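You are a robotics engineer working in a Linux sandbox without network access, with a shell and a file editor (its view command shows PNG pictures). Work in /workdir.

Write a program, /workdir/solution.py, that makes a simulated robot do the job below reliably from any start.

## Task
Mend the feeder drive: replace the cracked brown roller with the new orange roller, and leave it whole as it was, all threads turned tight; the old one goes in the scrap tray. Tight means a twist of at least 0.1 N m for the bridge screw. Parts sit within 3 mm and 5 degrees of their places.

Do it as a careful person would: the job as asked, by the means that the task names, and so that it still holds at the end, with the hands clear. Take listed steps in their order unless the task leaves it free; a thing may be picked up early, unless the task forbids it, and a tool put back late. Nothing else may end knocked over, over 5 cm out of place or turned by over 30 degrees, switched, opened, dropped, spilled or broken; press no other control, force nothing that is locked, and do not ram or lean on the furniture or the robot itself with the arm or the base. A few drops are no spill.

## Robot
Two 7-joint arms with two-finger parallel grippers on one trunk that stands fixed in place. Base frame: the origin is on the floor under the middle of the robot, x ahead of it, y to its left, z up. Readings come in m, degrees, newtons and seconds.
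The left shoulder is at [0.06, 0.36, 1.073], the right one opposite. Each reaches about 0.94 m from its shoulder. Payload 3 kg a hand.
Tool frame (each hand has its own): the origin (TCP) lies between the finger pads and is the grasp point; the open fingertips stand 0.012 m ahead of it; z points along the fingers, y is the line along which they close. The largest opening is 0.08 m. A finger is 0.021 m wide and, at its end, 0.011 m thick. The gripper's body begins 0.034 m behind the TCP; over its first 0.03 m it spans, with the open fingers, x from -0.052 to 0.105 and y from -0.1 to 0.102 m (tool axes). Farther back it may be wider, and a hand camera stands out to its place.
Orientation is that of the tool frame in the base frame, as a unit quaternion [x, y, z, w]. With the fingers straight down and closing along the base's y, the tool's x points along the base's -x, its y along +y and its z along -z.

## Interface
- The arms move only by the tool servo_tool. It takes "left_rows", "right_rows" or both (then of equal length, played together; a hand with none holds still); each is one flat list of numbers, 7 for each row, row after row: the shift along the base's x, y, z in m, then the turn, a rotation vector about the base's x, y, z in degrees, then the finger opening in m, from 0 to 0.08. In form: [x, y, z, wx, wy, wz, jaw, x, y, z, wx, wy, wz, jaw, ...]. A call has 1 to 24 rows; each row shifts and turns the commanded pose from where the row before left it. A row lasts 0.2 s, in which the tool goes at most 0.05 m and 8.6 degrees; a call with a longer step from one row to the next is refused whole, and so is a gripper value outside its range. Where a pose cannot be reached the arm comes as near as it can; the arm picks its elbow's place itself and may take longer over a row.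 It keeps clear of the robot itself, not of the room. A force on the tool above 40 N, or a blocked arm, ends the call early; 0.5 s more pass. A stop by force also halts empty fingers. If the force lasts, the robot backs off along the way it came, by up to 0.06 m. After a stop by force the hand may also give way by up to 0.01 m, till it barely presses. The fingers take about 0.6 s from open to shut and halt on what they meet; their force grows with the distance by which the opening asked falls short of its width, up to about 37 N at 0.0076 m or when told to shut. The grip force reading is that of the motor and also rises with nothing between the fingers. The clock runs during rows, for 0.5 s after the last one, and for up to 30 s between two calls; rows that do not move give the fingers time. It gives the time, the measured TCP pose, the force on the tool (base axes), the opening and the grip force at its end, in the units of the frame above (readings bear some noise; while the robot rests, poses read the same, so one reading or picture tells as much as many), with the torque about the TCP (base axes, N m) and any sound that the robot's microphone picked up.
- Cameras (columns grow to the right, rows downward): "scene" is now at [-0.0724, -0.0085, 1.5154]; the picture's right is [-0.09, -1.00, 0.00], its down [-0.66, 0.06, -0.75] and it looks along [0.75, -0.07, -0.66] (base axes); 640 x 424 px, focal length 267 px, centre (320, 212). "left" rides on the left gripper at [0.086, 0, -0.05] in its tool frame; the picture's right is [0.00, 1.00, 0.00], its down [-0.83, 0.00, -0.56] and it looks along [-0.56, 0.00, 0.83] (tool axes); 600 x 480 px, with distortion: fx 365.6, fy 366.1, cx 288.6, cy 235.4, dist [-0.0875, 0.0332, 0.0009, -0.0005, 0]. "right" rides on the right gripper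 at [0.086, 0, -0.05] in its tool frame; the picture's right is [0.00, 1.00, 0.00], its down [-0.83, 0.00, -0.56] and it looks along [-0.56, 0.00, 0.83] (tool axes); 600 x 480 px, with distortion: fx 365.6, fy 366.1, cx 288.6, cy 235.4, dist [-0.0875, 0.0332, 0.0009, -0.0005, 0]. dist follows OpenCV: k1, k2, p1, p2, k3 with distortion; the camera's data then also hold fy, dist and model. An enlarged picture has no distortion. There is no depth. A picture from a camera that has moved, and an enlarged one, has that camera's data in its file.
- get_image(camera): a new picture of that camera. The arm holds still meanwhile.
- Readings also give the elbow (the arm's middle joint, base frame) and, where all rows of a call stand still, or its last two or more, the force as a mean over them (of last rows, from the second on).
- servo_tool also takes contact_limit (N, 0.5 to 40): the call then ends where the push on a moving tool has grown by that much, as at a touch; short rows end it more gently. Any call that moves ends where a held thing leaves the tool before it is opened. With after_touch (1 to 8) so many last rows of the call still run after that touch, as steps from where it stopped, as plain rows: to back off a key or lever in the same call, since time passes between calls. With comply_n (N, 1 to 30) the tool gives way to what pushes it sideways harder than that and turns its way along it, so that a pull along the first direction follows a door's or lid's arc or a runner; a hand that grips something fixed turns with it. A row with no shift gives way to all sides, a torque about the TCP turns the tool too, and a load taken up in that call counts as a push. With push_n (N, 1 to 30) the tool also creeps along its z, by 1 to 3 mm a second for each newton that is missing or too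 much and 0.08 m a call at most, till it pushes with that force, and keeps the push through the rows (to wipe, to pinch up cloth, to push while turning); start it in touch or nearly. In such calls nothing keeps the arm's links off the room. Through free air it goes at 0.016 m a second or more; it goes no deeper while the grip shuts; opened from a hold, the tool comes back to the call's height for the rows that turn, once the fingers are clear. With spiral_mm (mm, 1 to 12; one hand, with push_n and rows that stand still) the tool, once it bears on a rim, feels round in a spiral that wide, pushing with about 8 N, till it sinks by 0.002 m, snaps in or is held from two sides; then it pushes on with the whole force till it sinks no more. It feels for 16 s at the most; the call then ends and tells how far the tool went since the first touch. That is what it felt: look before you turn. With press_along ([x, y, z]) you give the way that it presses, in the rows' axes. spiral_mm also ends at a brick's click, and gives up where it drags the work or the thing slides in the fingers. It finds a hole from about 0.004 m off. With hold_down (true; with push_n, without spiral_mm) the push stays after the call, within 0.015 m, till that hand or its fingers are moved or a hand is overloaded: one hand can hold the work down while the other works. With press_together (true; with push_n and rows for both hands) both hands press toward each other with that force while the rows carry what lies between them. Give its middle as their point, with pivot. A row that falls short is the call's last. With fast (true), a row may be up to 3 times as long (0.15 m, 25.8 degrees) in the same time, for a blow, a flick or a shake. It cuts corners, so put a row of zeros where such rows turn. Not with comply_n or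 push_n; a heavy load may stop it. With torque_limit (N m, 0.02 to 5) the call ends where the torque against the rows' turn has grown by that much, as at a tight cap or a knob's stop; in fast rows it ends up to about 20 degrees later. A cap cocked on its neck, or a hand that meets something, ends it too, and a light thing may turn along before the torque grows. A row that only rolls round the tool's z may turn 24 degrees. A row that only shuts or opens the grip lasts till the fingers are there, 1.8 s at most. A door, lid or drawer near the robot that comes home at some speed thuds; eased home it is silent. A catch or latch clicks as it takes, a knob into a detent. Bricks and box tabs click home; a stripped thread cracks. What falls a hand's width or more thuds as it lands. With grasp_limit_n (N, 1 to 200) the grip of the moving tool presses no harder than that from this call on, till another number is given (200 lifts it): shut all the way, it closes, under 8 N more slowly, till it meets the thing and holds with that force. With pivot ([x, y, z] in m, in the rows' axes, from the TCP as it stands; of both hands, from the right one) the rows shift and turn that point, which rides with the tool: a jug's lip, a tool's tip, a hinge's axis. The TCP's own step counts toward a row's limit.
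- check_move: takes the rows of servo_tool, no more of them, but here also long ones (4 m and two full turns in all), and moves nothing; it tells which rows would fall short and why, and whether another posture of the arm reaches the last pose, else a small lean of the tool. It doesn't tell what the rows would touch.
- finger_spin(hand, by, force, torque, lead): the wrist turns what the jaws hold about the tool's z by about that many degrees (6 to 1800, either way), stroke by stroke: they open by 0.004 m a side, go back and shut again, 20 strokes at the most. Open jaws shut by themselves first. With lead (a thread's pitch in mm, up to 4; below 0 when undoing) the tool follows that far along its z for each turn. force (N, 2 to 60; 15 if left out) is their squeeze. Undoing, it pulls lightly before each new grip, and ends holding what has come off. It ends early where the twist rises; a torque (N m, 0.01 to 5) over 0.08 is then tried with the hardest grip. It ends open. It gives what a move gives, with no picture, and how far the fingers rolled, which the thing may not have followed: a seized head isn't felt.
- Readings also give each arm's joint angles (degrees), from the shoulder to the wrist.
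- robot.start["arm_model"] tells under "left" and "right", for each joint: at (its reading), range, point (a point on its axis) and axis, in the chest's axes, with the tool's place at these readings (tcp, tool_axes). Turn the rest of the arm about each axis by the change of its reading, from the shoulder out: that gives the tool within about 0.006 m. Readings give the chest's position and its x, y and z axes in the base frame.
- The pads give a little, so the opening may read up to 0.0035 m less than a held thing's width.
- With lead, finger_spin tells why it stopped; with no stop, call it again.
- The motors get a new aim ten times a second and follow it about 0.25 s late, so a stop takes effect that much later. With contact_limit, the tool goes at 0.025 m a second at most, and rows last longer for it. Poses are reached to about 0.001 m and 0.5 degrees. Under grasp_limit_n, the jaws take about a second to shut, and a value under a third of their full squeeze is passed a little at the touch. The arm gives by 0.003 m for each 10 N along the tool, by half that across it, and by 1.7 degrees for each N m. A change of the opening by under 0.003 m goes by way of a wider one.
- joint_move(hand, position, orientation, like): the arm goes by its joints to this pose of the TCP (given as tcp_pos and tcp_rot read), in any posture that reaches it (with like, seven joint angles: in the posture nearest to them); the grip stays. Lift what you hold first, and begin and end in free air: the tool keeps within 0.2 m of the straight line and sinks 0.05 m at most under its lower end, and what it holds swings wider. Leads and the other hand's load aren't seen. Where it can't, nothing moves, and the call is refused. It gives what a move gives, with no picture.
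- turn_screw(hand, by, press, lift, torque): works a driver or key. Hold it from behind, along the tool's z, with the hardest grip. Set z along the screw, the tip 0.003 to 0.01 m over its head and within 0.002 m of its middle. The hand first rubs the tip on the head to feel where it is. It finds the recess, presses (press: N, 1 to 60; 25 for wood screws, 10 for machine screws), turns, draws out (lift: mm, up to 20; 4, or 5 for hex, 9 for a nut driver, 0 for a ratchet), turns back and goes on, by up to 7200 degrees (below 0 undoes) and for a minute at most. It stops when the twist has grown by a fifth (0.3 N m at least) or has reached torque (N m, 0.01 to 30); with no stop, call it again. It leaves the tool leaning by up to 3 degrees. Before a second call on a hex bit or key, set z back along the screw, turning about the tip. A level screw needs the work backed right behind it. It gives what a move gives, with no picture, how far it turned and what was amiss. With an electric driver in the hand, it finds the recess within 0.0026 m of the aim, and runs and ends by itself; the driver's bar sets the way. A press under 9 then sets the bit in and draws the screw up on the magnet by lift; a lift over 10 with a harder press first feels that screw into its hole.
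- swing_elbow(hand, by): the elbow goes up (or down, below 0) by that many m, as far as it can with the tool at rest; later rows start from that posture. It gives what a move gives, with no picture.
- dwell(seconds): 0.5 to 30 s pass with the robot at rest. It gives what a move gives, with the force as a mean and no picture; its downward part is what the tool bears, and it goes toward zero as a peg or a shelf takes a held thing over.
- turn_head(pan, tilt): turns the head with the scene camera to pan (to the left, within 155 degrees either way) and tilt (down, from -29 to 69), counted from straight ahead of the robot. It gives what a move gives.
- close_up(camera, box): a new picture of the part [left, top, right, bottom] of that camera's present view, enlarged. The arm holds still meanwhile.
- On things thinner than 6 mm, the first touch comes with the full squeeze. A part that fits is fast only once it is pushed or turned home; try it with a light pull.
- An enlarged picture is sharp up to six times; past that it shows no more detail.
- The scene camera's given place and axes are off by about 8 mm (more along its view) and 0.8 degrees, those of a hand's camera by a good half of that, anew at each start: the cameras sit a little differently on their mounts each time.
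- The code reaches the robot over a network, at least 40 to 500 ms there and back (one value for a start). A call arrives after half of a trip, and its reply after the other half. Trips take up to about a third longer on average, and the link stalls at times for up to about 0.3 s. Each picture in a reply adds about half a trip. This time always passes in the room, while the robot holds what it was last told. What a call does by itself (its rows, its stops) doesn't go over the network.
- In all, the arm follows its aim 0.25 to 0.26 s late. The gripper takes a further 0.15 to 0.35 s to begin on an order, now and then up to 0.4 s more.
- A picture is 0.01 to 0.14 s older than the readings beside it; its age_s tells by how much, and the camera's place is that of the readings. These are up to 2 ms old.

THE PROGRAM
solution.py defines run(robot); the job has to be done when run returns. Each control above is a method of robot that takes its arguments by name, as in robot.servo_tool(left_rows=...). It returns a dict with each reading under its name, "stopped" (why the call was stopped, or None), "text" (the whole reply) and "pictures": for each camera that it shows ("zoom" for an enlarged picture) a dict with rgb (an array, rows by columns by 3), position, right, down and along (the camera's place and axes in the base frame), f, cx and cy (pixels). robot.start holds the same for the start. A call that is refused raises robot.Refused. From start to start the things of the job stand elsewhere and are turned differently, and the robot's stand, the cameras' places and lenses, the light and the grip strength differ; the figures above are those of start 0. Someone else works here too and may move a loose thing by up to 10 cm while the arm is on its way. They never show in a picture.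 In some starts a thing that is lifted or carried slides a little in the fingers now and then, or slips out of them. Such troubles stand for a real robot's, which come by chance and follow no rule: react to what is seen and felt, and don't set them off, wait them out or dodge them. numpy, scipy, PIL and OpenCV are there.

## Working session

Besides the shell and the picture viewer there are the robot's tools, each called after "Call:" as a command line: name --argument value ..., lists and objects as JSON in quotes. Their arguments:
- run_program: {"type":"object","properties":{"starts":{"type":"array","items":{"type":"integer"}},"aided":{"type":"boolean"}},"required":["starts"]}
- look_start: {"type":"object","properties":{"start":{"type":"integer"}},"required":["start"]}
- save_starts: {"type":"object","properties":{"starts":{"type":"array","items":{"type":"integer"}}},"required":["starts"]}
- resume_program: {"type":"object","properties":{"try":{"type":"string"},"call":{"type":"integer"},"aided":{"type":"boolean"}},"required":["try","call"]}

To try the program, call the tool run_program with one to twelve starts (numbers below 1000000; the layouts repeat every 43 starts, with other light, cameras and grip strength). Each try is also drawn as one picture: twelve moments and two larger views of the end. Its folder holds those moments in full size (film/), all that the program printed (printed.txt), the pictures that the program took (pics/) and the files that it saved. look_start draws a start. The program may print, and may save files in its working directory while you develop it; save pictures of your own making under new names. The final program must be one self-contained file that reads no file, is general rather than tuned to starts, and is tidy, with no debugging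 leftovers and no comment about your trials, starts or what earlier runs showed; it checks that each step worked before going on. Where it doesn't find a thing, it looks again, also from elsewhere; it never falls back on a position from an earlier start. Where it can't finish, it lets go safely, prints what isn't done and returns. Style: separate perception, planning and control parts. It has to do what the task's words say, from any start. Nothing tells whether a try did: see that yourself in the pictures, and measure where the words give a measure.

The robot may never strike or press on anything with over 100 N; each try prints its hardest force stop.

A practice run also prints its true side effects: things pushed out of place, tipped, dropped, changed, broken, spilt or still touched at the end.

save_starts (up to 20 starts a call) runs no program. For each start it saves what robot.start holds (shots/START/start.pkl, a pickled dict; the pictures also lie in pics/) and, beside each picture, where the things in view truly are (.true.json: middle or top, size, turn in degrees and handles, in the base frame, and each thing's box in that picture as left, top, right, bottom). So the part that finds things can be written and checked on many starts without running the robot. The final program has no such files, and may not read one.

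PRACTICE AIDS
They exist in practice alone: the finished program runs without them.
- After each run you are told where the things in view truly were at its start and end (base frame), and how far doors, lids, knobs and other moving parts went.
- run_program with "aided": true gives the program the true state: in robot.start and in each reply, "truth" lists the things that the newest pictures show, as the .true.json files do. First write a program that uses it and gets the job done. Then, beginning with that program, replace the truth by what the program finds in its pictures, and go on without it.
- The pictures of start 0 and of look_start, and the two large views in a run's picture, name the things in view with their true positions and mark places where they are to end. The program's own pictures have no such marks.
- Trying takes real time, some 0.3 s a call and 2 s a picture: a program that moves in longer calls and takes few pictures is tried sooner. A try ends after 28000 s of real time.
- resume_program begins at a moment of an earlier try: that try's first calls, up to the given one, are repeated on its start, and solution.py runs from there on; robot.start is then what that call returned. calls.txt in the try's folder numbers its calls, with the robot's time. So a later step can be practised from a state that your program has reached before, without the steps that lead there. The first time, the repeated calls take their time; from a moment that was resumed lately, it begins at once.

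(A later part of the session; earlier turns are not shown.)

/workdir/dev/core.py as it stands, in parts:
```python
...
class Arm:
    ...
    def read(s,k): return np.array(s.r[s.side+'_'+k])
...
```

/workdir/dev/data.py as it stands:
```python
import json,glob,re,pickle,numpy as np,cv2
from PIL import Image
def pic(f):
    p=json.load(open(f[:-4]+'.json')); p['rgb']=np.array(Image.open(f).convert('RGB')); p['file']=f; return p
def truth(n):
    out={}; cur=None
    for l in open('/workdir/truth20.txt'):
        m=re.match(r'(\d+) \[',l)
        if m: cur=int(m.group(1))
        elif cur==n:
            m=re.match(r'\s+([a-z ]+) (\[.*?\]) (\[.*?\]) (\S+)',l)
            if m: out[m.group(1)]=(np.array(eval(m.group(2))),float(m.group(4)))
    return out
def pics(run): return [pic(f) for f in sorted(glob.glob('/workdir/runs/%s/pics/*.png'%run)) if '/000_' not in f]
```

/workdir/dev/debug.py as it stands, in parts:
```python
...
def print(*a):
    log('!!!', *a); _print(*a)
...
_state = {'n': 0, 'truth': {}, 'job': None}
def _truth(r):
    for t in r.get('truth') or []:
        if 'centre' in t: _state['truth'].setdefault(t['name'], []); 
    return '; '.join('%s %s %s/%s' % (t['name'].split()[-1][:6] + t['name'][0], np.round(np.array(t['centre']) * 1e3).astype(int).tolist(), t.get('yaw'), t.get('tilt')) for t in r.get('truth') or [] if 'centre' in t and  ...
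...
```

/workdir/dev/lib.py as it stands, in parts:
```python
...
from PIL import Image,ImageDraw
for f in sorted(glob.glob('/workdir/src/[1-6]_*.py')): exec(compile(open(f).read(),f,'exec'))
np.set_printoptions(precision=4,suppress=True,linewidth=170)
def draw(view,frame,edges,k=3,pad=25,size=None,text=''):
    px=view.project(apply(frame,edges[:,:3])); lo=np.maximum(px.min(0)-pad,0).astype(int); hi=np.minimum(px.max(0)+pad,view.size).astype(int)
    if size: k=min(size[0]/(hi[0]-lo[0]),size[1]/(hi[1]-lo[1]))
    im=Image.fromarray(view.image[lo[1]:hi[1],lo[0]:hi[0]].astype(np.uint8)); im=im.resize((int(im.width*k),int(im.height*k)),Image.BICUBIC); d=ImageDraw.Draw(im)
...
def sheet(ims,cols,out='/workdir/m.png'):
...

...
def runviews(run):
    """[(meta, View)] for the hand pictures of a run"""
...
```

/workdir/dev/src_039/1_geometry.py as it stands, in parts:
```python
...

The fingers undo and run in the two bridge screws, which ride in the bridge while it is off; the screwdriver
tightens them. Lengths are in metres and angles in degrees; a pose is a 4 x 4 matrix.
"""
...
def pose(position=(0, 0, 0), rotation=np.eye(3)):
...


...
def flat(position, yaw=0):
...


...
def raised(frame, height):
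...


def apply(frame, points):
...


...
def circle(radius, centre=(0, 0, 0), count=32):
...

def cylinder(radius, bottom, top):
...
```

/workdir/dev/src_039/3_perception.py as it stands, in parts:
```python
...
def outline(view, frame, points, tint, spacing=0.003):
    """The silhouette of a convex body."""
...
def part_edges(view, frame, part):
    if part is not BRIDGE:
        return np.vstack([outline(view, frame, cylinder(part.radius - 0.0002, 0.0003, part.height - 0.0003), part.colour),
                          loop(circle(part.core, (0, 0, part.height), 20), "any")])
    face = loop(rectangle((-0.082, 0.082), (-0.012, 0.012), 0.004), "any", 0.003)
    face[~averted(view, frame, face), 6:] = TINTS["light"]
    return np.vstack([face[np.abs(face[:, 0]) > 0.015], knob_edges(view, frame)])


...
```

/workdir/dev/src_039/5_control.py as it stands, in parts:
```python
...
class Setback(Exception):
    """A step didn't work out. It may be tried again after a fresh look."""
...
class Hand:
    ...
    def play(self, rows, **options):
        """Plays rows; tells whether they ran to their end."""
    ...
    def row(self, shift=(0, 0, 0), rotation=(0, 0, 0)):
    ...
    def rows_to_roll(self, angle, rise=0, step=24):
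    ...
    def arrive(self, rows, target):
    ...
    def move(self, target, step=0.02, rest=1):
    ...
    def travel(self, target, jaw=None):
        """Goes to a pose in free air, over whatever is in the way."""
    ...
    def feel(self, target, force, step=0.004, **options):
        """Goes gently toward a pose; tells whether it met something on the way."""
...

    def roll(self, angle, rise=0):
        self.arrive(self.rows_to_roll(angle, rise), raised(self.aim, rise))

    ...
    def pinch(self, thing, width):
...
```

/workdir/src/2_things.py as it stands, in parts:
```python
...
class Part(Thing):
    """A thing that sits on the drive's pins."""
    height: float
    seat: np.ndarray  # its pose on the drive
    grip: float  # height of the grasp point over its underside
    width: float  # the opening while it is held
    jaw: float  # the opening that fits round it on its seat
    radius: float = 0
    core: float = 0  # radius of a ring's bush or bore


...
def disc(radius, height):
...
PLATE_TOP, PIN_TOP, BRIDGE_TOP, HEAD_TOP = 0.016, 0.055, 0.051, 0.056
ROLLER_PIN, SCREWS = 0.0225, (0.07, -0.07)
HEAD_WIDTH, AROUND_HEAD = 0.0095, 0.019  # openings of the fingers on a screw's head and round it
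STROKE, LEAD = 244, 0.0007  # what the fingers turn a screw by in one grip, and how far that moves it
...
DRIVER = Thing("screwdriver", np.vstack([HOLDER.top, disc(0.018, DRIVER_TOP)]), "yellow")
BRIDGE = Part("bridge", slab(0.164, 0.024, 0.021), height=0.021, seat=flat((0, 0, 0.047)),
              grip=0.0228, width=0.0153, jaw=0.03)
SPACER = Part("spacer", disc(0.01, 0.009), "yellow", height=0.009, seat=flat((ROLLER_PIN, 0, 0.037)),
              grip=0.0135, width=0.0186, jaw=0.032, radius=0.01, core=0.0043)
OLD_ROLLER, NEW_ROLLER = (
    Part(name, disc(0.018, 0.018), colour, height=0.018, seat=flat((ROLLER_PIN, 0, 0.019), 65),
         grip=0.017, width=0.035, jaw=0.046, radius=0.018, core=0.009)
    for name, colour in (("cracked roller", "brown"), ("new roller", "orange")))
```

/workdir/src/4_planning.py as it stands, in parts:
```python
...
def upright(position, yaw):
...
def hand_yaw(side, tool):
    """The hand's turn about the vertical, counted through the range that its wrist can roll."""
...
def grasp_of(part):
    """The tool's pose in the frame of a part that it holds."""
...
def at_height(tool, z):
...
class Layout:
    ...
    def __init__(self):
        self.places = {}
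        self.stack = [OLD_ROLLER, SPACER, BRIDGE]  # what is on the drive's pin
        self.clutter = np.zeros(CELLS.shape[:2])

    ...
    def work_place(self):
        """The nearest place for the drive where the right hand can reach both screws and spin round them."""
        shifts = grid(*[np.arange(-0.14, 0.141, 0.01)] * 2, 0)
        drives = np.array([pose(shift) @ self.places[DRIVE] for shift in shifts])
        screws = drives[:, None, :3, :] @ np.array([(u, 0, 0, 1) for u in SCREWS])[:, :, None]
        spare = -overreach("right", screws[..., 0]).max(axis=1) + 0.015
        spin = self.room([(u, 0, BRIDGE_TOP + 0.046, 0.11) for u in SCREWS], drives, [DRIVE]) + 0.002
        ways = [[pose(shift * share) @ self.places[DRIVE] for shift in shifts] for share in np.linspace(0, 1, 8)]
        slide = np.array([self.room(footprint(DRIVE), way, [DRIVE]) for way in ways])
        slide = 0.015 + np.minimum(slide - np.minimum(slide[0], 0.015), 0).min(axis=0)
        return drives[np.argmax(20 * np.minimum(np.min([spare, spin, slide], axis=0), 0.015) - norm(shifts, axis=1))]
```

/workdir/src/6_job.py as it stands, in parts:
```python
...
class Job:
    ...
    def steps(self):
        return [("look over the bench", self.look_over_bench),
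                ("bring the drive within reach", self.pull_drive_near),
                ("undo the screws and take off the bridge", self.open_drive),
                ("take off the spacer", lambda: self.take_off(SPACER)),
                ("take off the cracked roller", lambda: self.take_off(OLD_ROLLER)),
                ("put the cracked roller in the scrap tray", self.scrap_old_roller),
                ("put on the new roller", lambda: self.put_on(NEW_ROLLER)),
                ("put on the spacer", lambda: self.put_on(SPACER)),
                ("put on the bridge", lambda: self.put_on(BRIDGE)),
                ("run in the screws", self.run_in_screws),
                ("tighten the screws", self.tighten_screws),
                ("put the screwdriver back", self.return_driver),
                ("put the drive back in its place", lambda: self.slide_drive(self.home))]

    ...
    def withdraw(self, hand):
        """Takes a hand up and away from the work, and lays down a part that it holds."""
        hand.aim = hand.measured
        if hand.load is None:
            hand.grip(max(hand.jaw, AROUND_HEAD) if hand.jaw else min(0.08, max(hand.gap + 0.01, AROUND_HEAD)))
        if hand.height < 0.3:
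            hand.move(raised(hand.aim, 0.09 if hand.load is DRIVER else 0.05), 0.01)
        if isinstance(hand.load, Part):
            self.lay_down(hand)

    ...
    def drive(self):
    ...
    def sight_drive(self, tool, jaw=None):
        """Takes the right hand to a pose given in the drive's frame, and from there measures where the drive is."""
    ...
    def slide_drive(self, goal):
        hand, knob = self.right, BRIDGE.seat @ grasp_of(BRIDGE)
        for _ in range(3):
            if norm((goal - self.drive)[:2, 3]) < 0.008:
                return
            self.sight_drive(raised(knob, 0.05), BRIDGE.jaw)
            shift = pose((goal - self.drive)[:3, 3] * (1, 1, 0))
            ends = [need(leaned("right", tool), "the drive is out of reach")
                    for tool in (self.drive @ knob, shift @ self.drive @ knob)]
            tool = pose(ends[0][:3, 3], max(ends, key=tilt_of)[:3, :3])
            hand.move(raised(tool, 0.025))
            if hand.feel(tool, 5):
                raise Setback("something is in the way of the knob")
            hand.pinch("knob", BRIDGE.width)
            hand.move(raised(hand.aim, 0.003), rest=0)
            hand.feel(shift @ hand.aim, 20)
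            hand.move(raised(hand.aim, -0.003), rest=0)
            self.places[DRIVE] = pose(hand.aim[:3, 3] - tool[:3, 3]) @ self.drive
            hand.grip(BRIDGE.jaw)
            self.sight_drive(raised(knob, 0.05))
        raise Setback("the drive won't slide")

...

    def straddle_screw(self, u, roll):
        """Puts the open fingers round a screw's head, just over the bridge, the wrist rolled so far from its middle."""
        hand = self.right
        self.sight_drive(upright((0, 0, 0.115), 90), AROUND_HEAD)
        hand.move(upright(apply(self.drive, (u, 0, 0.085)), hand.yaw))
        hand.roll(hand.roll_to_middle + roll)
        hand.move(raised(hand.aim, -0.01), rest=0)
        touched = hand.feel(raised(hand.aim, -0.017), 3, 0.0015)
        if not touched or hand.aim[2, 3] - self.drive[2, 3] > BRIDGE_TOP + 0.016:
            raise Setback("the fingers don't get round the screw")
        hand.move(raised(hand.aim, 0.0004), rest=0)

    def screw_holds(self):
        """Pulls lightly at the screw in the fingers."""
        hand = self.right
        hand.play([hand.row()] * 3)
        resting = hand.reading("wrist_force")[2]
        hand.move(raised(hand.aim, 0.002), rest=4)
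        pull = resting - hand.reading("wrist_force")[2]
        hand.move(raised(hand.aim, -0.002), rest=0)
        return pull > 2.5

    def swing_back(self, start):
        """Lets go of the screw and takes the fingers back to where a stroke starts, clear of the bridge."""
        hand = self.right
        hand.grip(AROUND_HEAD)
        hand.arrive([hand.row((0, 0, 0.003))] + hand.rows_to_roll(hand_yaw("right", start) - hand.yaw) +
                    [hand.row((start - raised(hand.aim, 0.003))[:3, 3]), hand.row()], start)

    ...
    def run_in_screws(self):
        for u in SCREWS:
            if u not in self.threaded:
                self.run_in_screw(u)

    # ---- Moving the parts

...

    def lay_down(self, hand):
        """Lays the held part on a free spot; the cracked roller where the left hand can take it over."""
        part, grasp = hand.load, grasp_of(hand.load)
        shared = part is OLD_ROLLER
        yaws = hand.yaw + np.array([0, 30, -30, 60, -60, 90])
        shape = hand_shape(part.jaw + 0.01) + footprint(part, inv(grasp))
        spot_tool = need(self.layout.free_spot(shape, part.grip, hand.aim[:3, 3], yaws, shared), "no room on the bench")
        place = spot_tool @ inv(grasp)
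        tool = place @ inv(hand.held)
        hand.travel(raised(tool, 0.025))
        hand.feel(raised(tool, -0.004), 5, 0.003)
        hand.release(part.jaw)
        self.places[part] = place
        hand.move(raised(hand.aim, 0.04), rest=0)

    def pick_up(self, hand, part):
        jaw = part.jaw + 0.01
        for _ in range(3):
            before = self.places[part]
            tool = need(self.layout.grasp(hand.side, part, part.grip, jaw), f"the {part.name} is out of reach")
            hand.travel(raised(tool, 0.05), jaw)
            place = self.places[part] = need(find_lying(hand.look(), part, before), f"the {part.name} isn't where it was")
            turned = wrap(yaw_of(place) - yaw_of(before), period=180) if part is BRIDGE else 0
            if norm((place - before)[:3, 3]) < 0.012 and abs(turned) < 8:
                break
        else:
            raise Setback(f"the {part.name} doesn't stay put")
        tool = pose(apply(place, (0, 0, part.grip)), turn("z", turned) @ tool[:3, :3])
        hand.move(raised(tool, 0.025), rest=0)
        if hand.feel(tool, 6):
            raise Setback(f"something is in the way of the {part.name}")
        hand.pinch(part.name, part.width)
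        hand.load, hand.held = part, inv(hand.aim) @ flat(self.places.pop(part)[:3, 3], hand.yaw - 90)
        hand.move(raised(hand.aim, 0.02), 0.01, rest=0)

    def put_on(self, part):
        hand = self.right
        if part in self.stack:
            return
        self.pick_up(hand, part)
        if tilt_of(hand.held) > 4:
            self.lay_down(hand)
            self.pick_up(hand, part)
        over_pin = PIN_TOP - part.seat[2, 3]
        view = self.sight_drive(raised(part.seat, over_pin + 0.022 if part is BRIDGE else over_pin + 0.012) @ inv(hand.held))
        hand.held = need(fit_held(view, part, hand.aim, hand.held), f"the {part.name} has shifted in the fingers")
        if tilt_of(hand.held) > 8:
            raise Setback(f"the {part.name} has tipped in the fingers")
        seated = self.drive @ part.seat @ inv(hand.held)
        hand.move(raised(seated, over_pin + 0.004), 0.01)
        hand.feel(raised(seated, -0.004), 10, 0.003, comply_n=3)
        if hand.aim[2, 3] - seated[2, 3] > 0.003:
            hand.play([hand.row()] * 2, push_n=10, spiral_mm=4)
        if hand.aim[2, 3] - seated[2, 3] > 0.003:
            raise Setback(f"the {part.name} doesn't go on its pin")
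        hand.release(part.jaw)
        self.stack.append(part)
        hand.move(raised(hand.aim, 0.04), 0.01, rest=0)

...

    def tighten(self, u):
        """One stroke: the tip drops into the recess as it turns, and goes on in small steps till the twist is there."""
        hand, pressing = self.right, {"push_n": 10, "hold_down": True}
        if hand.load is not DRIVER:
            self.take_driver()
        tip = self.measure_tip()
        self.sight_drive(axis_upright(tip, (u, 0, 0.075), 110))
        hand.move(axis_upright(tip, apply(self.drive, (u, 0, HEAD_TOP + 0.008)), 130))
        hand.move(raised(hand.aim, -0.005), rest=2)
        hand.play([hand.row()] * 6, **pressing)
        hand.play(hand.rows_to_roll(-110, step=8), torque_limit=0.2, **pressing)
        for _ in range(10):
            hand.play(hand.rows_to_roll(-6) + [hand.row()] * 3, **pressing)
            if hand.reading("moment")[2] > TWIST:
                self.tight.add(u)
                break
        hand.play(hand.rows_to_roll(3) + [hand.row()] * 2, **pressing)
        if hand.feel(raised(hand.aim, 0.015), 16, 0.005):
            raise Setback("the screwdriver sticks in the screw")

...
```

Call:
run_program --starts '[0,1,2,3,4,5,6,7,9,11]' --aided true

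```text
start 0: the program ran to its end; ended at 341 s after 170 calls; force stops 0; side effects: fd screw0 on the floor; picture: runs/040_start0/film.png
truly, at the start (base frame, m): feeder drive base middle [0.826, -0.167, 0.767], turned -36.0 degrees; tape sprocket middle [0.808, -0.154, 0.772], turned -36.0 degrees; new orange roller middle [0.697, -0.413, 0.749], turned -144.0 degrees; brass spacer middle [0.844, -0.18, 0.781], turned -36.0 degrees; steel bridge middle [0.826, -0.167, 0.797], turned -36.0 degrees; bridge screw middle [0.769, -0.126, 0.789], turned -36.0 degrees; bridge screw middle [0.883, -0.208, 0.789], turned -36.0 degrees; cracked brown roller middle [0.844, -0.18, 0.768], turned -36.0 degrees; scrap top [0.78, 0.055, 0.744], turned 74.0 degrees; cross screwdriver middle [0.832, -0.356, 0.846], turned -107.0 degrees; scrap tray middle [0.78, 0.055, 0.755], turned 74.0 degrees
truly, at the end (base frame, m): feeder drive base middle [0.747, -0.166, 0.767], turned -37.0 degrees; tape sprocket middle [0.729, -0.152, 0.772], turned -36.0 degrees; new orange roller middle [0.697, -0.413, 0.749], turned -144.0 degrees; brass spacer middle [0.678, -0.243, 0.744], turned -37.0 degrees; steel bridge middle [0.715, -0.213, 0.769], turned -40.0 degrees; bridge screw middle [0.386, 0.065, 0.004], turned 51.0 degrees; bridge screw middle [0.719, -0.342, 0.746], turned -115.0 degrees; cracked brown roller middle [0.786, -0.028, 0.758], turned 168.0 degrees; scrap top [0.781, 0.055, 0.744], turned 74.0 degrees
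B@58 ridge [3, -57, 31] t90; screw [-428, -34, -734] t71
S@120 pacer [-8, -105, 4] t0
O@99 oller [-52, 132, 18] t90
D@323 river [278, -102, 13] t79
The feeder drive is mended.

start 1: the program ran to its end; ended at 364 s after 182 calls; force stops 0; side effects: none; picture: runs/040_start1/film.png
truly, at the start (base frame, m): feeder drive base middle [0.73, -0.023, 0.767], turned -139.0 degrees; tape sprocket middle [0.747, -0.008, 0.772], turned -139.0 degrees; new orange roller middle [0.701, -0.25, 0.749], turned -16.0 degrees; brass spacer middle [0.713, -0.038, 0.781], turned -139.0 degrees; steel bridge middle [0.73, -0.023, 0.797], turned -139.0 degrees; bridge screw middle [0.782, 0.023, 0.789], turned -139.0 degrees; bridge screw middle [0.677, -0.069, 0.789], turned -139.0 degrees; cracked brown roller middle [0.713, -0.038, 0.768], turned -139.0 degrees; scrap top [0.85, 0.3, 0.744], turned -90.0 degrees; cross screwdriver middle [0.832, -0.255, 0.846], turned -107.0 degrees; scrap tray middle [0.85, 0.3, 0.755], turned -90.0 degrees
truly, at the end (base frame, m): feeder drive base middle [0.704, -0.11, 0.767], turned -138.0 degrees; tape sprocket middle [0.721, -0.096, 0.772], turned -138.0 degrees; new orange roller middle [0.7, -0.25, 0.749], turned -16.0 degrees; brass spacer middle [0.672, -0.037, 0.744], turned -139.0 degrees; steel bridge middle [0.691, 0.009, 0.75], turned -138.0 degrees; bridge screw middle [0.743, 0.055, 0.746], turned -119.0 degrees; bridge screw middle [0.638, -0.038, 0.746], turned -128.0 degrees; cracked brown roller middle [0.676, -0.037, 0.761], turned -174.0 degrees; scrap top [0.85, 0.3, 0.744], turned -90.0 degrees
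B@144 ridge [-68, -98, 10] t0; screw [-137, -98, 6] t0; screw [3, -98, 6] t0
S@107 pacer [-24, -75, 5] t180
O@131 oller [-28, -74, 20] t17
D@285 river [33, 122, 19] t100
The feeder drive is mended.

start 2: the program ran to its end; ended at 342 s after 181 calls; force stops 0; side effects: none; picture: runs/040_start2/film.png
truly, at the start (base frame, m): feeder drive base middle [0.716, 0.037, 0.767], turned -83.0 degrees; tape sprocket middle [0.713, 0.059, 0.772], turned -83.0 degrees; new orange roller middle [0.629, -0.269, 0.749], turned 97.0 degrees; brass spacer middle [0.719, 0.014, 0.781], turned -83.0 degrees; steel bridge middle [0.716, 0.037, 0.797], turned -83.0 degrees; bridge screw middle [0.707, 0.106, 0.789], turned -83.0 degrees; bridge screw middle [0.725, -0.033, 0.789], turned -83.0 degrees; cracked brown roller middle [0.719, 0.014, 0.768], turned -83.0 degrees; scrap top [0.8, 0.25, 0.744], turned -90.0 degrees; cross screwdriver middle [0.782, -0.306, 0.846], turned -107.0 degrees; scrap tray middle [0.8, 0.25, 0.755], turned -90.0 degrees
truly, at the end (base frame, m): feeder drive base middle [0.678, 0.027, 0.767], turned -82.0 degrees; tape sprocket middle [0.674, 0.049, 0.772], turned -83.0 degrees; new orange roller middle [0.629, -0.269, 0.749], turned 97.0 degrees; brass spacer middle [0.666, -0.04, 0.761], turned 64.0 degrees; steel bridge middle [0.649, -0.086, 0.767], turned -64.0 degrees; bridge screw middle [0.619, -0.023, 0.76], turned -45.0 degrees; bridge screw middle [0.68, -0.149, 0.759], turned -39.0 degrees; cracked brown roller middle [0.68, -0.082, 0.775], turned -83.0 degrees; scrap top [0.8, 0.25, 0.744], turned -90.0 degrees
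B@147 ridge [108, -43, 28] t0; screw [40, -64, 21] t0; screw [174, -21, 20] t0
S@57 pacer [64, -21, 21] t180
O@129 oller [109, -12, 34] t39
D@321 river [154, 79, 12] t79
The feeder drive is mended.

start 3: the program ran to its end; ended at 364 s after 175 calls; force stops 0; side effects: none; picture: runs/040_start3/film.png
truly, at the start (base frame, m): feeder drive base middle [0.696, 0.046, 0.767], turned -40.0 degrees; tape sprocket middle [0.679, 0.06, 0.772], turned -40.0 degrees; new orange roller middle [0.733, -0.215, 0.749], turned 180.0 degrees; brass spacer middle [0.713, 0.031, 0.781], turned -40.0 degrees; steel bridge middle [0.696, 0.046, 0.797], turned -40.0 degrees; bridge screw middle [0.643, 0.091, 0.789], turned -40.0 degrees; bridge screw middle [0.749, 0.0, 0.789], turned -40.0 degrees; cracked brown roller middle [0.713, 0.031, 0.768], turned -40.0 degrees; scrap top [0.8, 0.25, 0.744], turned -90.0 degrees; cross screwdriver middle [0.782, -0.306, 0.846], turned -107.0 degrees; scrap tray middle [0.8, 0.25, 0.755], turned -90.0 degrees
truly, at the end (base frame, m): feeder drive base middle [0.677, 0.043, 0.767], turned -40.0 degrees; tape sprocket middle [0.66, 0.058, 0.772], turned -41.0 degrees; new orange roller middle [0.733, -0.215, 0.749], turned 180.0 degrees; brass spacer middle [0.654, -0.022, 0.763], turned -89.0 degrees; steel bridge middle [0.646, -0.065, 0.75], turned -42.0 degrees; bridge screw middle [0.594, -0.016, 0.746], turned -39.0 degrees; bridge screw middle [0.698, -0.111, 0.746], turned -22.0 degrees; cracked brown roller middle [0.646, -0.032, 0.752], turned -85.0 degrees; scrap top [0.8, 0.25, 0.744], turned -90.0 degrees
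B@138 ridge [47, -101, 11] t0; screw [-25, -98, 7] t38; screw [117, -104, 7] t0
S@20 pacer [23, -1, 41] t0
O@118 oller [27, -77, 12] t10
D@197 river [339, -65, 15] t0
The feeder drive is mended.

start 4: the program ran to its end; ended at 352 s after 160 calls; force stops 0; side effects: none; picture: runs/040_start4/film.png
truly, at the start (base frame, m): feeder drive base middle [0.665, -0.046, 0.767], turned -86.0 degrees; tape sprocket middle [0.664, -0.024, 0.772], turned -86.0 degrees; new orange roller middle [0.674, -0.397, 0.749], turned 113.0 degrees; steel bridge middle [0.665, -0.046, 0.797], turned -86.0 degrees; bridge screw middle [0.66, 0.024, 0.789], turned -86.0 degrees; bridge screw middle [0.671, -0.116, 0.789], turned -86.0 degrees; cracked brown roller middle [0.667, -0.069, 0.768], turned -86.0 degrees; scrap top [0.8, 0.15, 0.744], turned -90.0 degrees; cross screwdriver middle [0.782, -0.406, 0.846], turned -107.0 degrees; scrap tray middle [0.8, 0.15, 0.755], turned -90.0 degrees; leaflet middle [0.977, -0.227, 0.873], turned -91.0 degrees
truly, at the end (base frame, m): feeder drive base middle [0.666, -0.045, 0.767], turned -86.0 degrees; tape sprocket middle [0.665, -0.022, 0.772], turned -86.0 degrees; new orange roller middle [0.674, -0.397, 0.749], turned 113.0 degrees; brass spacer middle [0.644, -0.128, 0.761], turned -74.0 degrees; steel bridge middle [0.638, -0.095, 0.769], turned -68.0 degrees; bridge screw middle [0.583, -0.077, 0.744], turned -10.0 degrees; bridge screw middle [0.662, -0.256, 0.744], turned 8.0 degrees; cracked brown roller middle [0.667, -0.067, 0.768], turned -86.0 degrees; scrap top [0.8, 0.15, 0.744], turned -90.0 degrees
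B@14 ridge [48, -31, 30] t90; screw [26, -85, 5] t71; screw [210, -19, 5] t71
S@105 pacer [82, -28, 20] t0
D@494 river [188, 115, 12] t100
The feeder drive is mended.

start 5: the program ran to its end; ended at 335 s after 170 calls; force stops 0; side effects: none; picture: runs/040_start5/film.png
truly, at the start (base frame, m): feeder drive base middle [0.647, 0.029, 0.767], turned -78.0 degrees; tape sprocket middle [0.642, 0.051, 0.772], turned -78.0 degrees; new orange roller middle [0.718, -0.181, 0.749], turned -25.0 degrees; brass spacer middle [0.651, 0.007, 0.781], turned -78.0 degrees; steel bridge middle [0.647, 0.029, 0.797], turned -78.0 degrees; bridge screw middle [0.632, 0.097, 0.789], turned -78.0 degrees; bridge screw middle [0.661, -0.04, 0.789], turned -78.0 degrees; cracked brown roller middle [0.651, 0.007, 0.768], turned -78.0 degrees; scrap top [0.8, 0.25, 0.744], turned -90.0 degrees; scrap tray middle [0.8, 0.25, 0.755], turned -90.0 degrees; cross screwdriver middle [0.782, -0.306, 0.846], turned -107.0 degrees
truly, at the end (base frame, m): feeder drive base middle [0.646, 0.029, 0.767], turned -78.0 degrees; tape sprocket middle [0.642, 0.051, 0.772], turned -78.0 degrees; new orange roller middle [0.718, -0.181, 0.749], turned -25.0 degrees; brass spacer middle [0.645, -0.03, 0.766], turned -86.0 degrees; steel bridge middle [0.638, -0.117, 0.763], turned -49.0 degrees; bridge screw middle [0.541, -0.19, 0.746], turned -112.0 degrees; bridge screw middle [0.727, -0.129, 0.746], turned -151.0 degrees; cracked brown roller middle [0.608, -0.048, 0.773], turned -77.0 degrees; scrap top [0.8, 0.25, 0.744], turned -90.0 degrees
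B@149 ridge [141, -37, 23] t9; screw [193, -146, 6] t180; screw [170, 48, 6] t180
S@79 pacer [58, -14, 26] t90
O@102 oller [69, -52, 33] t152
D@232 river [338, 138, 8] t157
The feeder drive is mended.

start 6: the program ran to its end; ended at 364 s after 179 calls; force stops 0; side effects: none; picture: runs/040_start6/film.png
truly, at the start (base frame, m): feeder drive base middle [0.735, -0.167, 0.767], turned -45.0 degrees; tape sprocket middle [0.719, -0.151, 0.772], turned -45.0 degrees; new orange roller middle [0.646, -0.349, 0.749], turned 78.0 degrees; brass spacer middle [0.751, -0.183, 0.781], turned -45.0 degrees; steel bridge middle [0.735, -0.167, 0.797], turned -45.0 degrees; bridge screw middle [0.685, -0.118, 0.789], turned -45.0 degrees; bridge screw middle [0.785, -0.216, 0.789], turned -45.0 degrees; cracked brown roller middle [0.751, -0.183, 0.768], turned -45.0 degrees; scrap top [0.85, 0.2, 0.744], turned -90.0 degrees; cross screwdriver middle [0.832, -0.356, 0.846], turned -107.0 degrees; scrap tray middle [0.85, 0.2, 0.755], turned -90.0 degrees
truly, at the end (base frame, m): feeder drive base middle [0.725, -0.166, 0.767], turned -45.0 degrees; tape sprocket middle [0.71, -0.15, 0.772], turned -45.0 degrees; new orange roller middle [0.646, -0.349, 0.749], turned 78.0 degrees; brass spacer middle [0.713, -0.214, 0.761], turned -44.0 degrees; steel bridge middle [0.663, -0.252, 0.75], turned -44.0 degrees; bridge screw middle [0.599, -0.243, 0.744], turned -100.0 degrees; bridge screw middle [0.681, -0.35, 0.744], turned -45.0 degrees; cracked brown roller middle [0.733, -0.11, 0.766], turned -42.0 degrees; scrap top [0.85, 0.2, 0.744], turned -90.0 degrees
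B@112 ridge [17, -105, 11] t0; screw [-36, -143, 5] t71; screw [98, -161, 5] t71
S@42 pacer [25, -42, 21] t0
O@130 oller [-34, 45, 25] t0
D@362 river [179, -122, 14] t0
The feeder drive is mended.

start 7: the program ran to its end; ended at 368 s after 165 calls; force stops 0; side effects: none; picture: runs/040_start7/film.png
truly, at the start (base frame, m): feeder drive base middle [0.677, -0.026, 0.767], turned -68.0 degrees; tape sprocket middle [0.668, -0.005, 0.772], turned -68.0 degrees; new orange roller middle [0.685, -0.271, 0.749], turned -131.0 degrees; brass spacer middle [0.685, -0.047, 0.781], turned -68.0 degrees; steel bridge middle [0.677, -0.026, 0.797], turned -68.0 degrees; bridge screw middle [0.651, 0.039, 0.789], turned -68.0 degrees; bridge screw middle [0.703, -0.091, 0.789], turned -68.0 degrees; cracked brown roller middle [0.685, -0.047, 0.768], turned -68.0 degrees; scrap top [0.8, 0.25, 0.744], turned -90.0 degrees; cross screwdriver middle [0.782, -0.306, 0.846], turned -107.0 degrees; scrap tray middle [0.8, 0.25, 0.755], turned -90.0 degrees
truly, at the end (base frame, m): feeder drive base middle [0.676, -0.025, 0.767], turned -68.0 degrees; tape sprocket middle [0.668, -0.004, 0.772], turned -68.0 degrees; new orange roller middle [0.685, -0.271, 0.749], turned -131.0 degrees; brass spacer middle [0.656, -0.095, 0.761], turned 16.0 degrees; steel bridge middle [0.623, -0.12, 0.75], turned -68.0 degrees; bridge screw middle [0.596, -0.057, 0.746], turned -48.0 degrees; bridge screw middle [0.804, -0.141, 0.744], turned -72.0 degrees; cracked brown roller middle [0.664, -0.083, 0.773], turned -74.0 degrees; scrap top [0.8, 0.25, 0.744], turned -90.0 degrees
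B@118 ridge [69, -85, 11] t0; screw [1, -86, 7] t36; screw [155, 76, 5] t71
S@36 pacer [58, -45, 21] t180
O@57 oller [49, -33, 32] t27
D@227 river [272, 95, 12] t79
The feeder drive is mended.

start 9: the program ran to its end; ended at 306 s after 159 calls; force stops 0; side effects: none; picture: runs/040_start9/film.png
truly, at the start (base frame, m): feeder drive base middle [0.726, -0.065, 0.767], turned -87.0 degrees; tape sprocket middle [0.725, -0.043, 0.772], turned -87.0 degrees; new orange roller middle [0.656, -0.273, 0.749], turned 142.0 degrees; brass spacer middle [0.727, -0.088, 0.781], turned -87.0 degrees; steel bridge middle [0.726, -0.065, 0.797], turned -87.0 degrees; bridge screw middle [0.722, 0.005, 0.789], turned -87.0 degrees; bridge screw middle [0.73, -0.135, 0.789], turned -87.0 degrees; cracked brown roller middle [0.727, -0.088, 0.768], turned -87.0 degrees; scrap top [0.85, 0.2, 0.744], turned -90.0 degrees; cross screwdriver middle [0.832, -0.355, 0.846], turned -107.0 degrees; scrap tray middle [0.85, 0.2, 0.755], turned -90.0 degrees
truly, at the end (base frame, m): feeder drive base middle [0.726, -0.069, 0.767], turned -88.0 degrees; tape sprocket middle [0.725, -0.046, 0.772], turned -88.0 degrees; new orange roller middle [0.656, -0.273, 0.749], turned 142.0 degrees; brass spacer middle [0.725, -0.142, 0.791], turned -88.0 degrees; steel bridge middle [0.667, 0.061, 0.752], turned -121.0 degrees; bridge screw middle [0.66, 0.08, 0.744], turned 136.0 degrees; cracked brown roller middle [0.726, -0.091, 0.768], turned -88.0 degrees; scrap top [0.85, 0.2, 0.744], turned -90.0 degrees
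B@146 ridge [-132, -53, 14] t90; screw [-151, -59, 6] t71; screw [-66, -109, 6] t71
S@84 pacer [73, -4, 51] t0
D@267 river [270, 188, 15] t43
The feeder drive is mended.

start 11: the program ran to its end; ended at 360 s after 171 calls; force stops 0; side effects: none; picture: runs/040_start11/film.png
truly, at the start (base frame, m): feeder drive base middle [0.657, -0.064, 0.767], turned -105.0 degrees; tape sprocket middle [0.663, -0.042, 0.772], turned -105.0 degrees; new orange roller middle [0.612, -0.413, 0.749], turned -107.0 degrees; steel bridge middle [0.657, -0.064, 0.797], turned -105.0 degrees; bridge screw middle [0.675, 0.004, 0.789], turned -105.0 degrees; bridge screw middle [0.64, -0.131, 0.789], turned -105.0 degrees; cracked brown roller middle [0.652, -0.085, 0.768], turned -105.0 degrees; scrap top [0.8, 0.15, 0.744], turned -90.0 degrees; scrap tray middle [0.8, 0.15, 0.755], turned -90.0 degrees; cross screwdriver middle [0.782, -0.405, 0.846], turned -107.0 degrees
truly, at the end (base frame, m): feeder drive base middle [0.656, -0.063, 0.767], turned -105.0 degrees; tape sprocket middle [0.662, -0.041, 0.772], turned -105.0 degrees; new orange roller middle [0.612, -0.413, 0.749], turned -107.0 degrees; brass spacer middle [0.732, -0.165, 0.749], turned -84.0 degrees; steel bridge middle [0.748, -0.127, 0.75], turned -108.0 degrees; bridge screw middle [0.771, -0.063, 0.746], turned -91.0 degrees; bridge screw middle [0.691, -0.174, 0.744], turned 116.0 degrees; cracked brown roller middle [0.637, 0.001, 0.766], turned -96.0 degrees; scrap top [0.8, 0.15, 0.744], turned -90.0 degrees; cross screwdriver middle [0.708, -0.27, 0.748], turned -27.0 degrees
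B@128 ridge [38, 106, 11] t0; screw [-29, 111, 7] t38; screw [99, 62, 5] t71
S@87 pacer [79, 101, 9] t0
O@143 oller [-57, -35, 25] t0
D@294 river [186, 104, 7] t173
The feeder drive is mended.
```

```bash
cd /workdir; cat > dev/t21.py <<'EOF'
exec(open('/workdir/dev/lib.py').read())
ims=[]
for s in (4,5,6,7,9,11,3):
    for m,v in runviews('040_start%d'%s):
        if m['who']!='' and 'drop' not in m['who'] and 'steps' not in m['who']: continue
        for t in m['truth'] or []:
            if 'bridge screw' in t['name'] and norm(np.array(t['centre'])[:2]-m['aim'][:2,3])<0.01 and len(ims)<24:
                F=pose(t['centre']); e=np.hstack([circle(.014,count=4),np.zeros((4,6))])
                ims.append(draw(v,F,e,pad=0,size=(200,200),text='%d t%s'%(s,t['tilt'])))
sheet(ims,6); print(len(ims))
EOF
python3 dev/t21.py
```

```text
24
```

View /workdir/m.png

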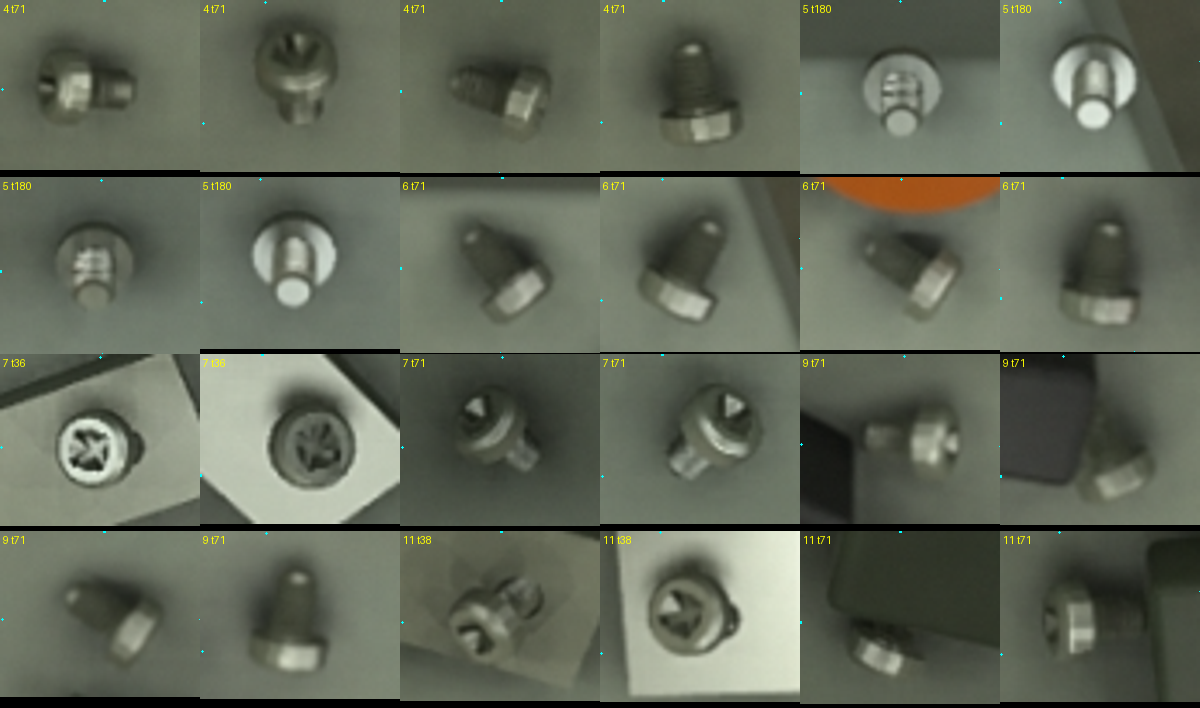

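```bash
cd /workdir; cat > dev/ed.py <<'EOF'
G,T,V,P,C,J=['/workdir/src/'+f for f in ('1_geometry.py','2_things.py','3_perception.py','4_planning.py','5_control.py','6_job.py')]
def sub(f,a,b,n=1):
    s=open(f).read(); assert s.count(a)>=1,(f,a); open(f,'w').write(s.replace(a,b) if n==0 else s.replace(a,b,n))
def between(f,a,b,new):
    s=open(f).read(); i=s.index(a); j=s.index(b,i) if b else len(s); open(f,'w').write(s[:i]+new+s[j:])
EOF
python3 - <<'EOF'
exec(open('/workdir/dev/ed.py').read())
sub(G,'''The fingers undo and run in the two bridge screws, which ride in the bridge while it is off; the screwdriver
tightens them.''','''The fingers undo and run in the two bridge screws, and the screwdriver tightens them. What comes off the drive
waits on the bench beside it.''')
sub(T,'ROLLER_PIN, SCREWS = 0.0225, (0.07, -0.07)\nHEAD_WIDTH, AROUND_HEAD = 0.0095, 0.019  # openings of the fingers on a screw\'s head and round it','ROLLER_PIN, POSTS = 0.0225, (0.07, -0.07)')
sub(T,'''    """A thing that sits on the drive's pins."""''','''    """A thing that has a seat on the drive."""''')
sub(T,'''    radius: float = 0
''','''    mouth: float = 0.055  # height over the bench at which it meets its pin or hole
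    radius: float = 0
''')
sub(T,'''("new roller", "orange")))
''','''("new roller", "orange")))
SCREWS = [Part("screw", disc(0.006, 0.012), "any", height=0.012, seat=flat((u, 0, 0.047)),
               grip=0.0168, width=0.0095, jaw=0.019, mouth=BRIDGE_TOP, radius=0.0055) for u in POSTS]
''')
sub(V,'for u in SCREWS]','for u in POSTS]')
sub(V,'''    if part is not BRIDGE:
        return np.vstack([outline(view''','''    if part in SCREWS:
        return outline(view, frame, np.vstack([cylinder(0.0054, 0.0072, 0.0105), circle(0.004, (0, 0, 0.012))]), "any", 0.001)
    if part is not BRIDGE:
        return np.vstack([outline(view''')
sub(P,'for u in SCREWS','for u in POSTS',0)
sub(P,"[OLD_ROLLER, SPACER, BRIDGE]  # what is on the drive's pin","[OLD_ROLLER, SPACER, BRIDGE, *SCREWS]  # the parts that are on the drive")
sub(J,'''                ("undo the screws and take off the bridge", self.open_drive),
''','''                ("take out the first screw", lambda: self.take_out(SCREWS[0])),
                ("take out the second screw", lambda: self.take_out(SCREWS[1])),
                ("take off the bridge", lambda: self.take_off(BRIDGE)),
''')
sub(J,'''                ("run in the screws", self.run_in_screws),
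''','''                ("put in the first screw", lambda: self.put_in(SCREWS[0])),
                ("put in the second screw", lambda: self.put_in(SCREWS[1])),
''')
sub(J,"hand.grip(max(hand.jaw, AROUND_HEAD) if hand.jaw else min(0.08, max(hand.gap + 0.01, AROUND_HEAD)))","hand.grip(hand.jaw or min(0.08, max(hand.gap + 0.01, 0.019)))")
between(J,'    def straddle_screw','    def screw_holds','''    def straddle(self, screw, roll):
        """Puts the open fingers round a screw's head, just over the bridge, the wrist rolled so far from its middle."""
        hand = self.right
        self.sight_drive(upright((0, 0, 0.115), 90), screw.jaw)
        hand.move(upright(apply(self.drive @ screw.seat, (0, 0, 0.038)), hand.yaw))
        hand.roll(hand.roll_to_middle + roll)
        hand.move(raised(hand.aim, -0.01), rest=0)
        touched = hand.feel(raised(hand.aim, -0.017), 3, 0.0015)
        if not touched or hand.aim[2, 3] - self.drive[2, 3] > BRIDGE_TOP + 0.016:
            raise Setback("the fingers don't get round the screw")
        hand.move(raised(hand.aim, 0.0004), rest=0)

''')
between(J,'    def swing_back','    def lay_down','''    def swing_back(self, screw, start):
        """Lets go of a screw and takes the fingers back to where a stroke starts, clear of the bridge."""
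        hand = self.right
        hand.grip(screw.jaw)
        hand.arrive([hand.row((0, 0, 0.003))] + hand.rows_to_roll(hand_yaw("right", start) - hand.yaw) +
                    [hand.row((start - raised(hand.aim, 0.003))[:3, 3]), hand.row()], start)

    def leave_screw(self, screw):
        hand = self.right
        hand.grip(screw.jaw)
        hand.move(raised(hand.aim, 0.03), rest=0)
        hand.roll(hand_yaw("right", self.drive @ grasp_of(screw)) - hand.yaw)

    def undo(self, screw):
        hand = self.right
        self.straddle(screw, -STROKE / 2)
        start = hand.aim
        for strokes in range(1, 11):
            hand.pinch(screw.name, screw.width)
            hand.roll(STROKE, LEAD)
            if strokes >= 6 and not self.screw_holds():
                self.threaded.discard(screw)
                return self.leave_screw(screw)
            self.swing_back(screw, start)
        raise Setback("it doesn't come out")

    def run_in(self, screw):
        hand, turned = self.right, 0
        self.straddle(screw, STROKE / 2)
        start = raised(hand.aim, LEAD / 2)
        for _ in range(14):
            self.swing_back(screw, start)
            hand.pinch(screw.name, screw.width)
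            hand.play(hand.rows_to_roll(-STROKE, -LEAD), torque_limit=0.11)
            stroke = hand_yaw("right", start) - hand.yaw
            turned += stroke
            if turned > 1900 or (turned > 1200 and stroke < 100):
                break
        holds = self.screw_holds()
        self.leave_screw(screw)
        if not holds:
            raise Setback("it doesn't take its thread")
        self.threaded.add(screw)

    def take_out(self, screw):
        if screw in self.threaded:
            self.undo(screw)
        self.take_off(screw)

    def put_in(self, screw):
        self.put_on(screw)
        self.run_in(screw)

    # ---- Moving the parts

    def porch(self, part):
        """A part's pose before the drive's long side, on its way to or from its seat."""
        return self.drive @ pose((0, -0.06, part.mouth + 0.008 - part.seat[2, 3])) @ part.seat

    def take_off(self, part):
        hand, grasp = self.right, part.seat @ grasp_of(part)
        if part in self.stack:
            self.sight_drive(at_height(grasp, 0.115 if BRIDGE in self.stack else 0.09), part.jaw)
            hand.move(raised(self.drive @ grasp, 0.03), rest=0)
            hand.descend(self.drive @ grasp, part)
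            hand.pinch(part.name, part.width)
            held = inv(hand.aim) @ self.drive @ part.seat
            if hand.feel(raised(hand.aim, 0.004), 7):
                self.threaded |= {part} & set(SCREWS)
                raise Setback(f"the {part.name} doesn't lift")
            hand.load, hand.held = part, held
            self.stack.remove(part)
            porch = self.porch(part) @ inv(held)
            hand.feel(at_height(hand.aim, porch[2, 3]), 10)
            hand.move(porch, rest=0)
            self.lay_down(hand)

''')
sub(J,'''        if hand.feel(tool, 6):
            raise Setback(f"something is in the way of the {part.name}")
''','''        hand.descend(tool, part)
''')
sub(J,'''        if hand.feel(tool, 6):
            raise Setback("something is in the way of the screwdriver")
''','''        hand.descend(tool, DRIVER)
''')
sub(J,'''            if hand.feel(tool, 5):
                raise Setback("something is in the way of the knob")
''','''            hand.descend(tool, BRIDGE)
''')
sub(C,'''    def roll(self, angle''','''    def descend(self, target, thing):
        """Brings the open fingers down round a thing."""
        self.feel(target, 5)
        if self.aim[2, 3] - target[2, 3] > 0.0035:
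            raise Setback(f"something is in the way of the {thing.name}")

    def roll(self, angle''')
sub(J,'''        over_pin = PIN_TOP - part.seat[2, 3]
        view = self.sight_drive(raised(part.seat, over_pin + 0.022 if part is BRIDGE else over_pin + 0.012) @ inv(hand.held))
''','''        over_pin, hover = part.mouth - part.seat[2, 3], 0.022 if part is BRIDGE else 0.012
        hand.travel(raised(self.porch(part), hover - 0.008) @ inv(hand.held))
        view = self.sight_drive(raised(part.seat, over_pin + hover) @ inv(hand.held))
''')
sub(J,'''        for u in SCREWS:
            for _ in range(5):
                if u not in self.tight:
                    self.tighten(u)
            if u not in self.tight:''','''        for screw in SCREWS:
            for _ in range(5):
                if screw not in self.tight:
                    self.tighten(screw)
            if screw not in self.tight:''')
sub(J,'def tighten(self, u):','def tighten(self, screw):')
sub(J,'''        hand, pressing = self.right, {''','''        hand, u, pressing = self.right, screw.seat[0, 3], {''')
sub(J,'self.tight.add(u)','self.tight.add(screw)')
EOF
sed -i "s/def _truth(r):/def _truth(r):/" dev/debug.py; dev/b.sh
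```

```text
1371 solution.py
```

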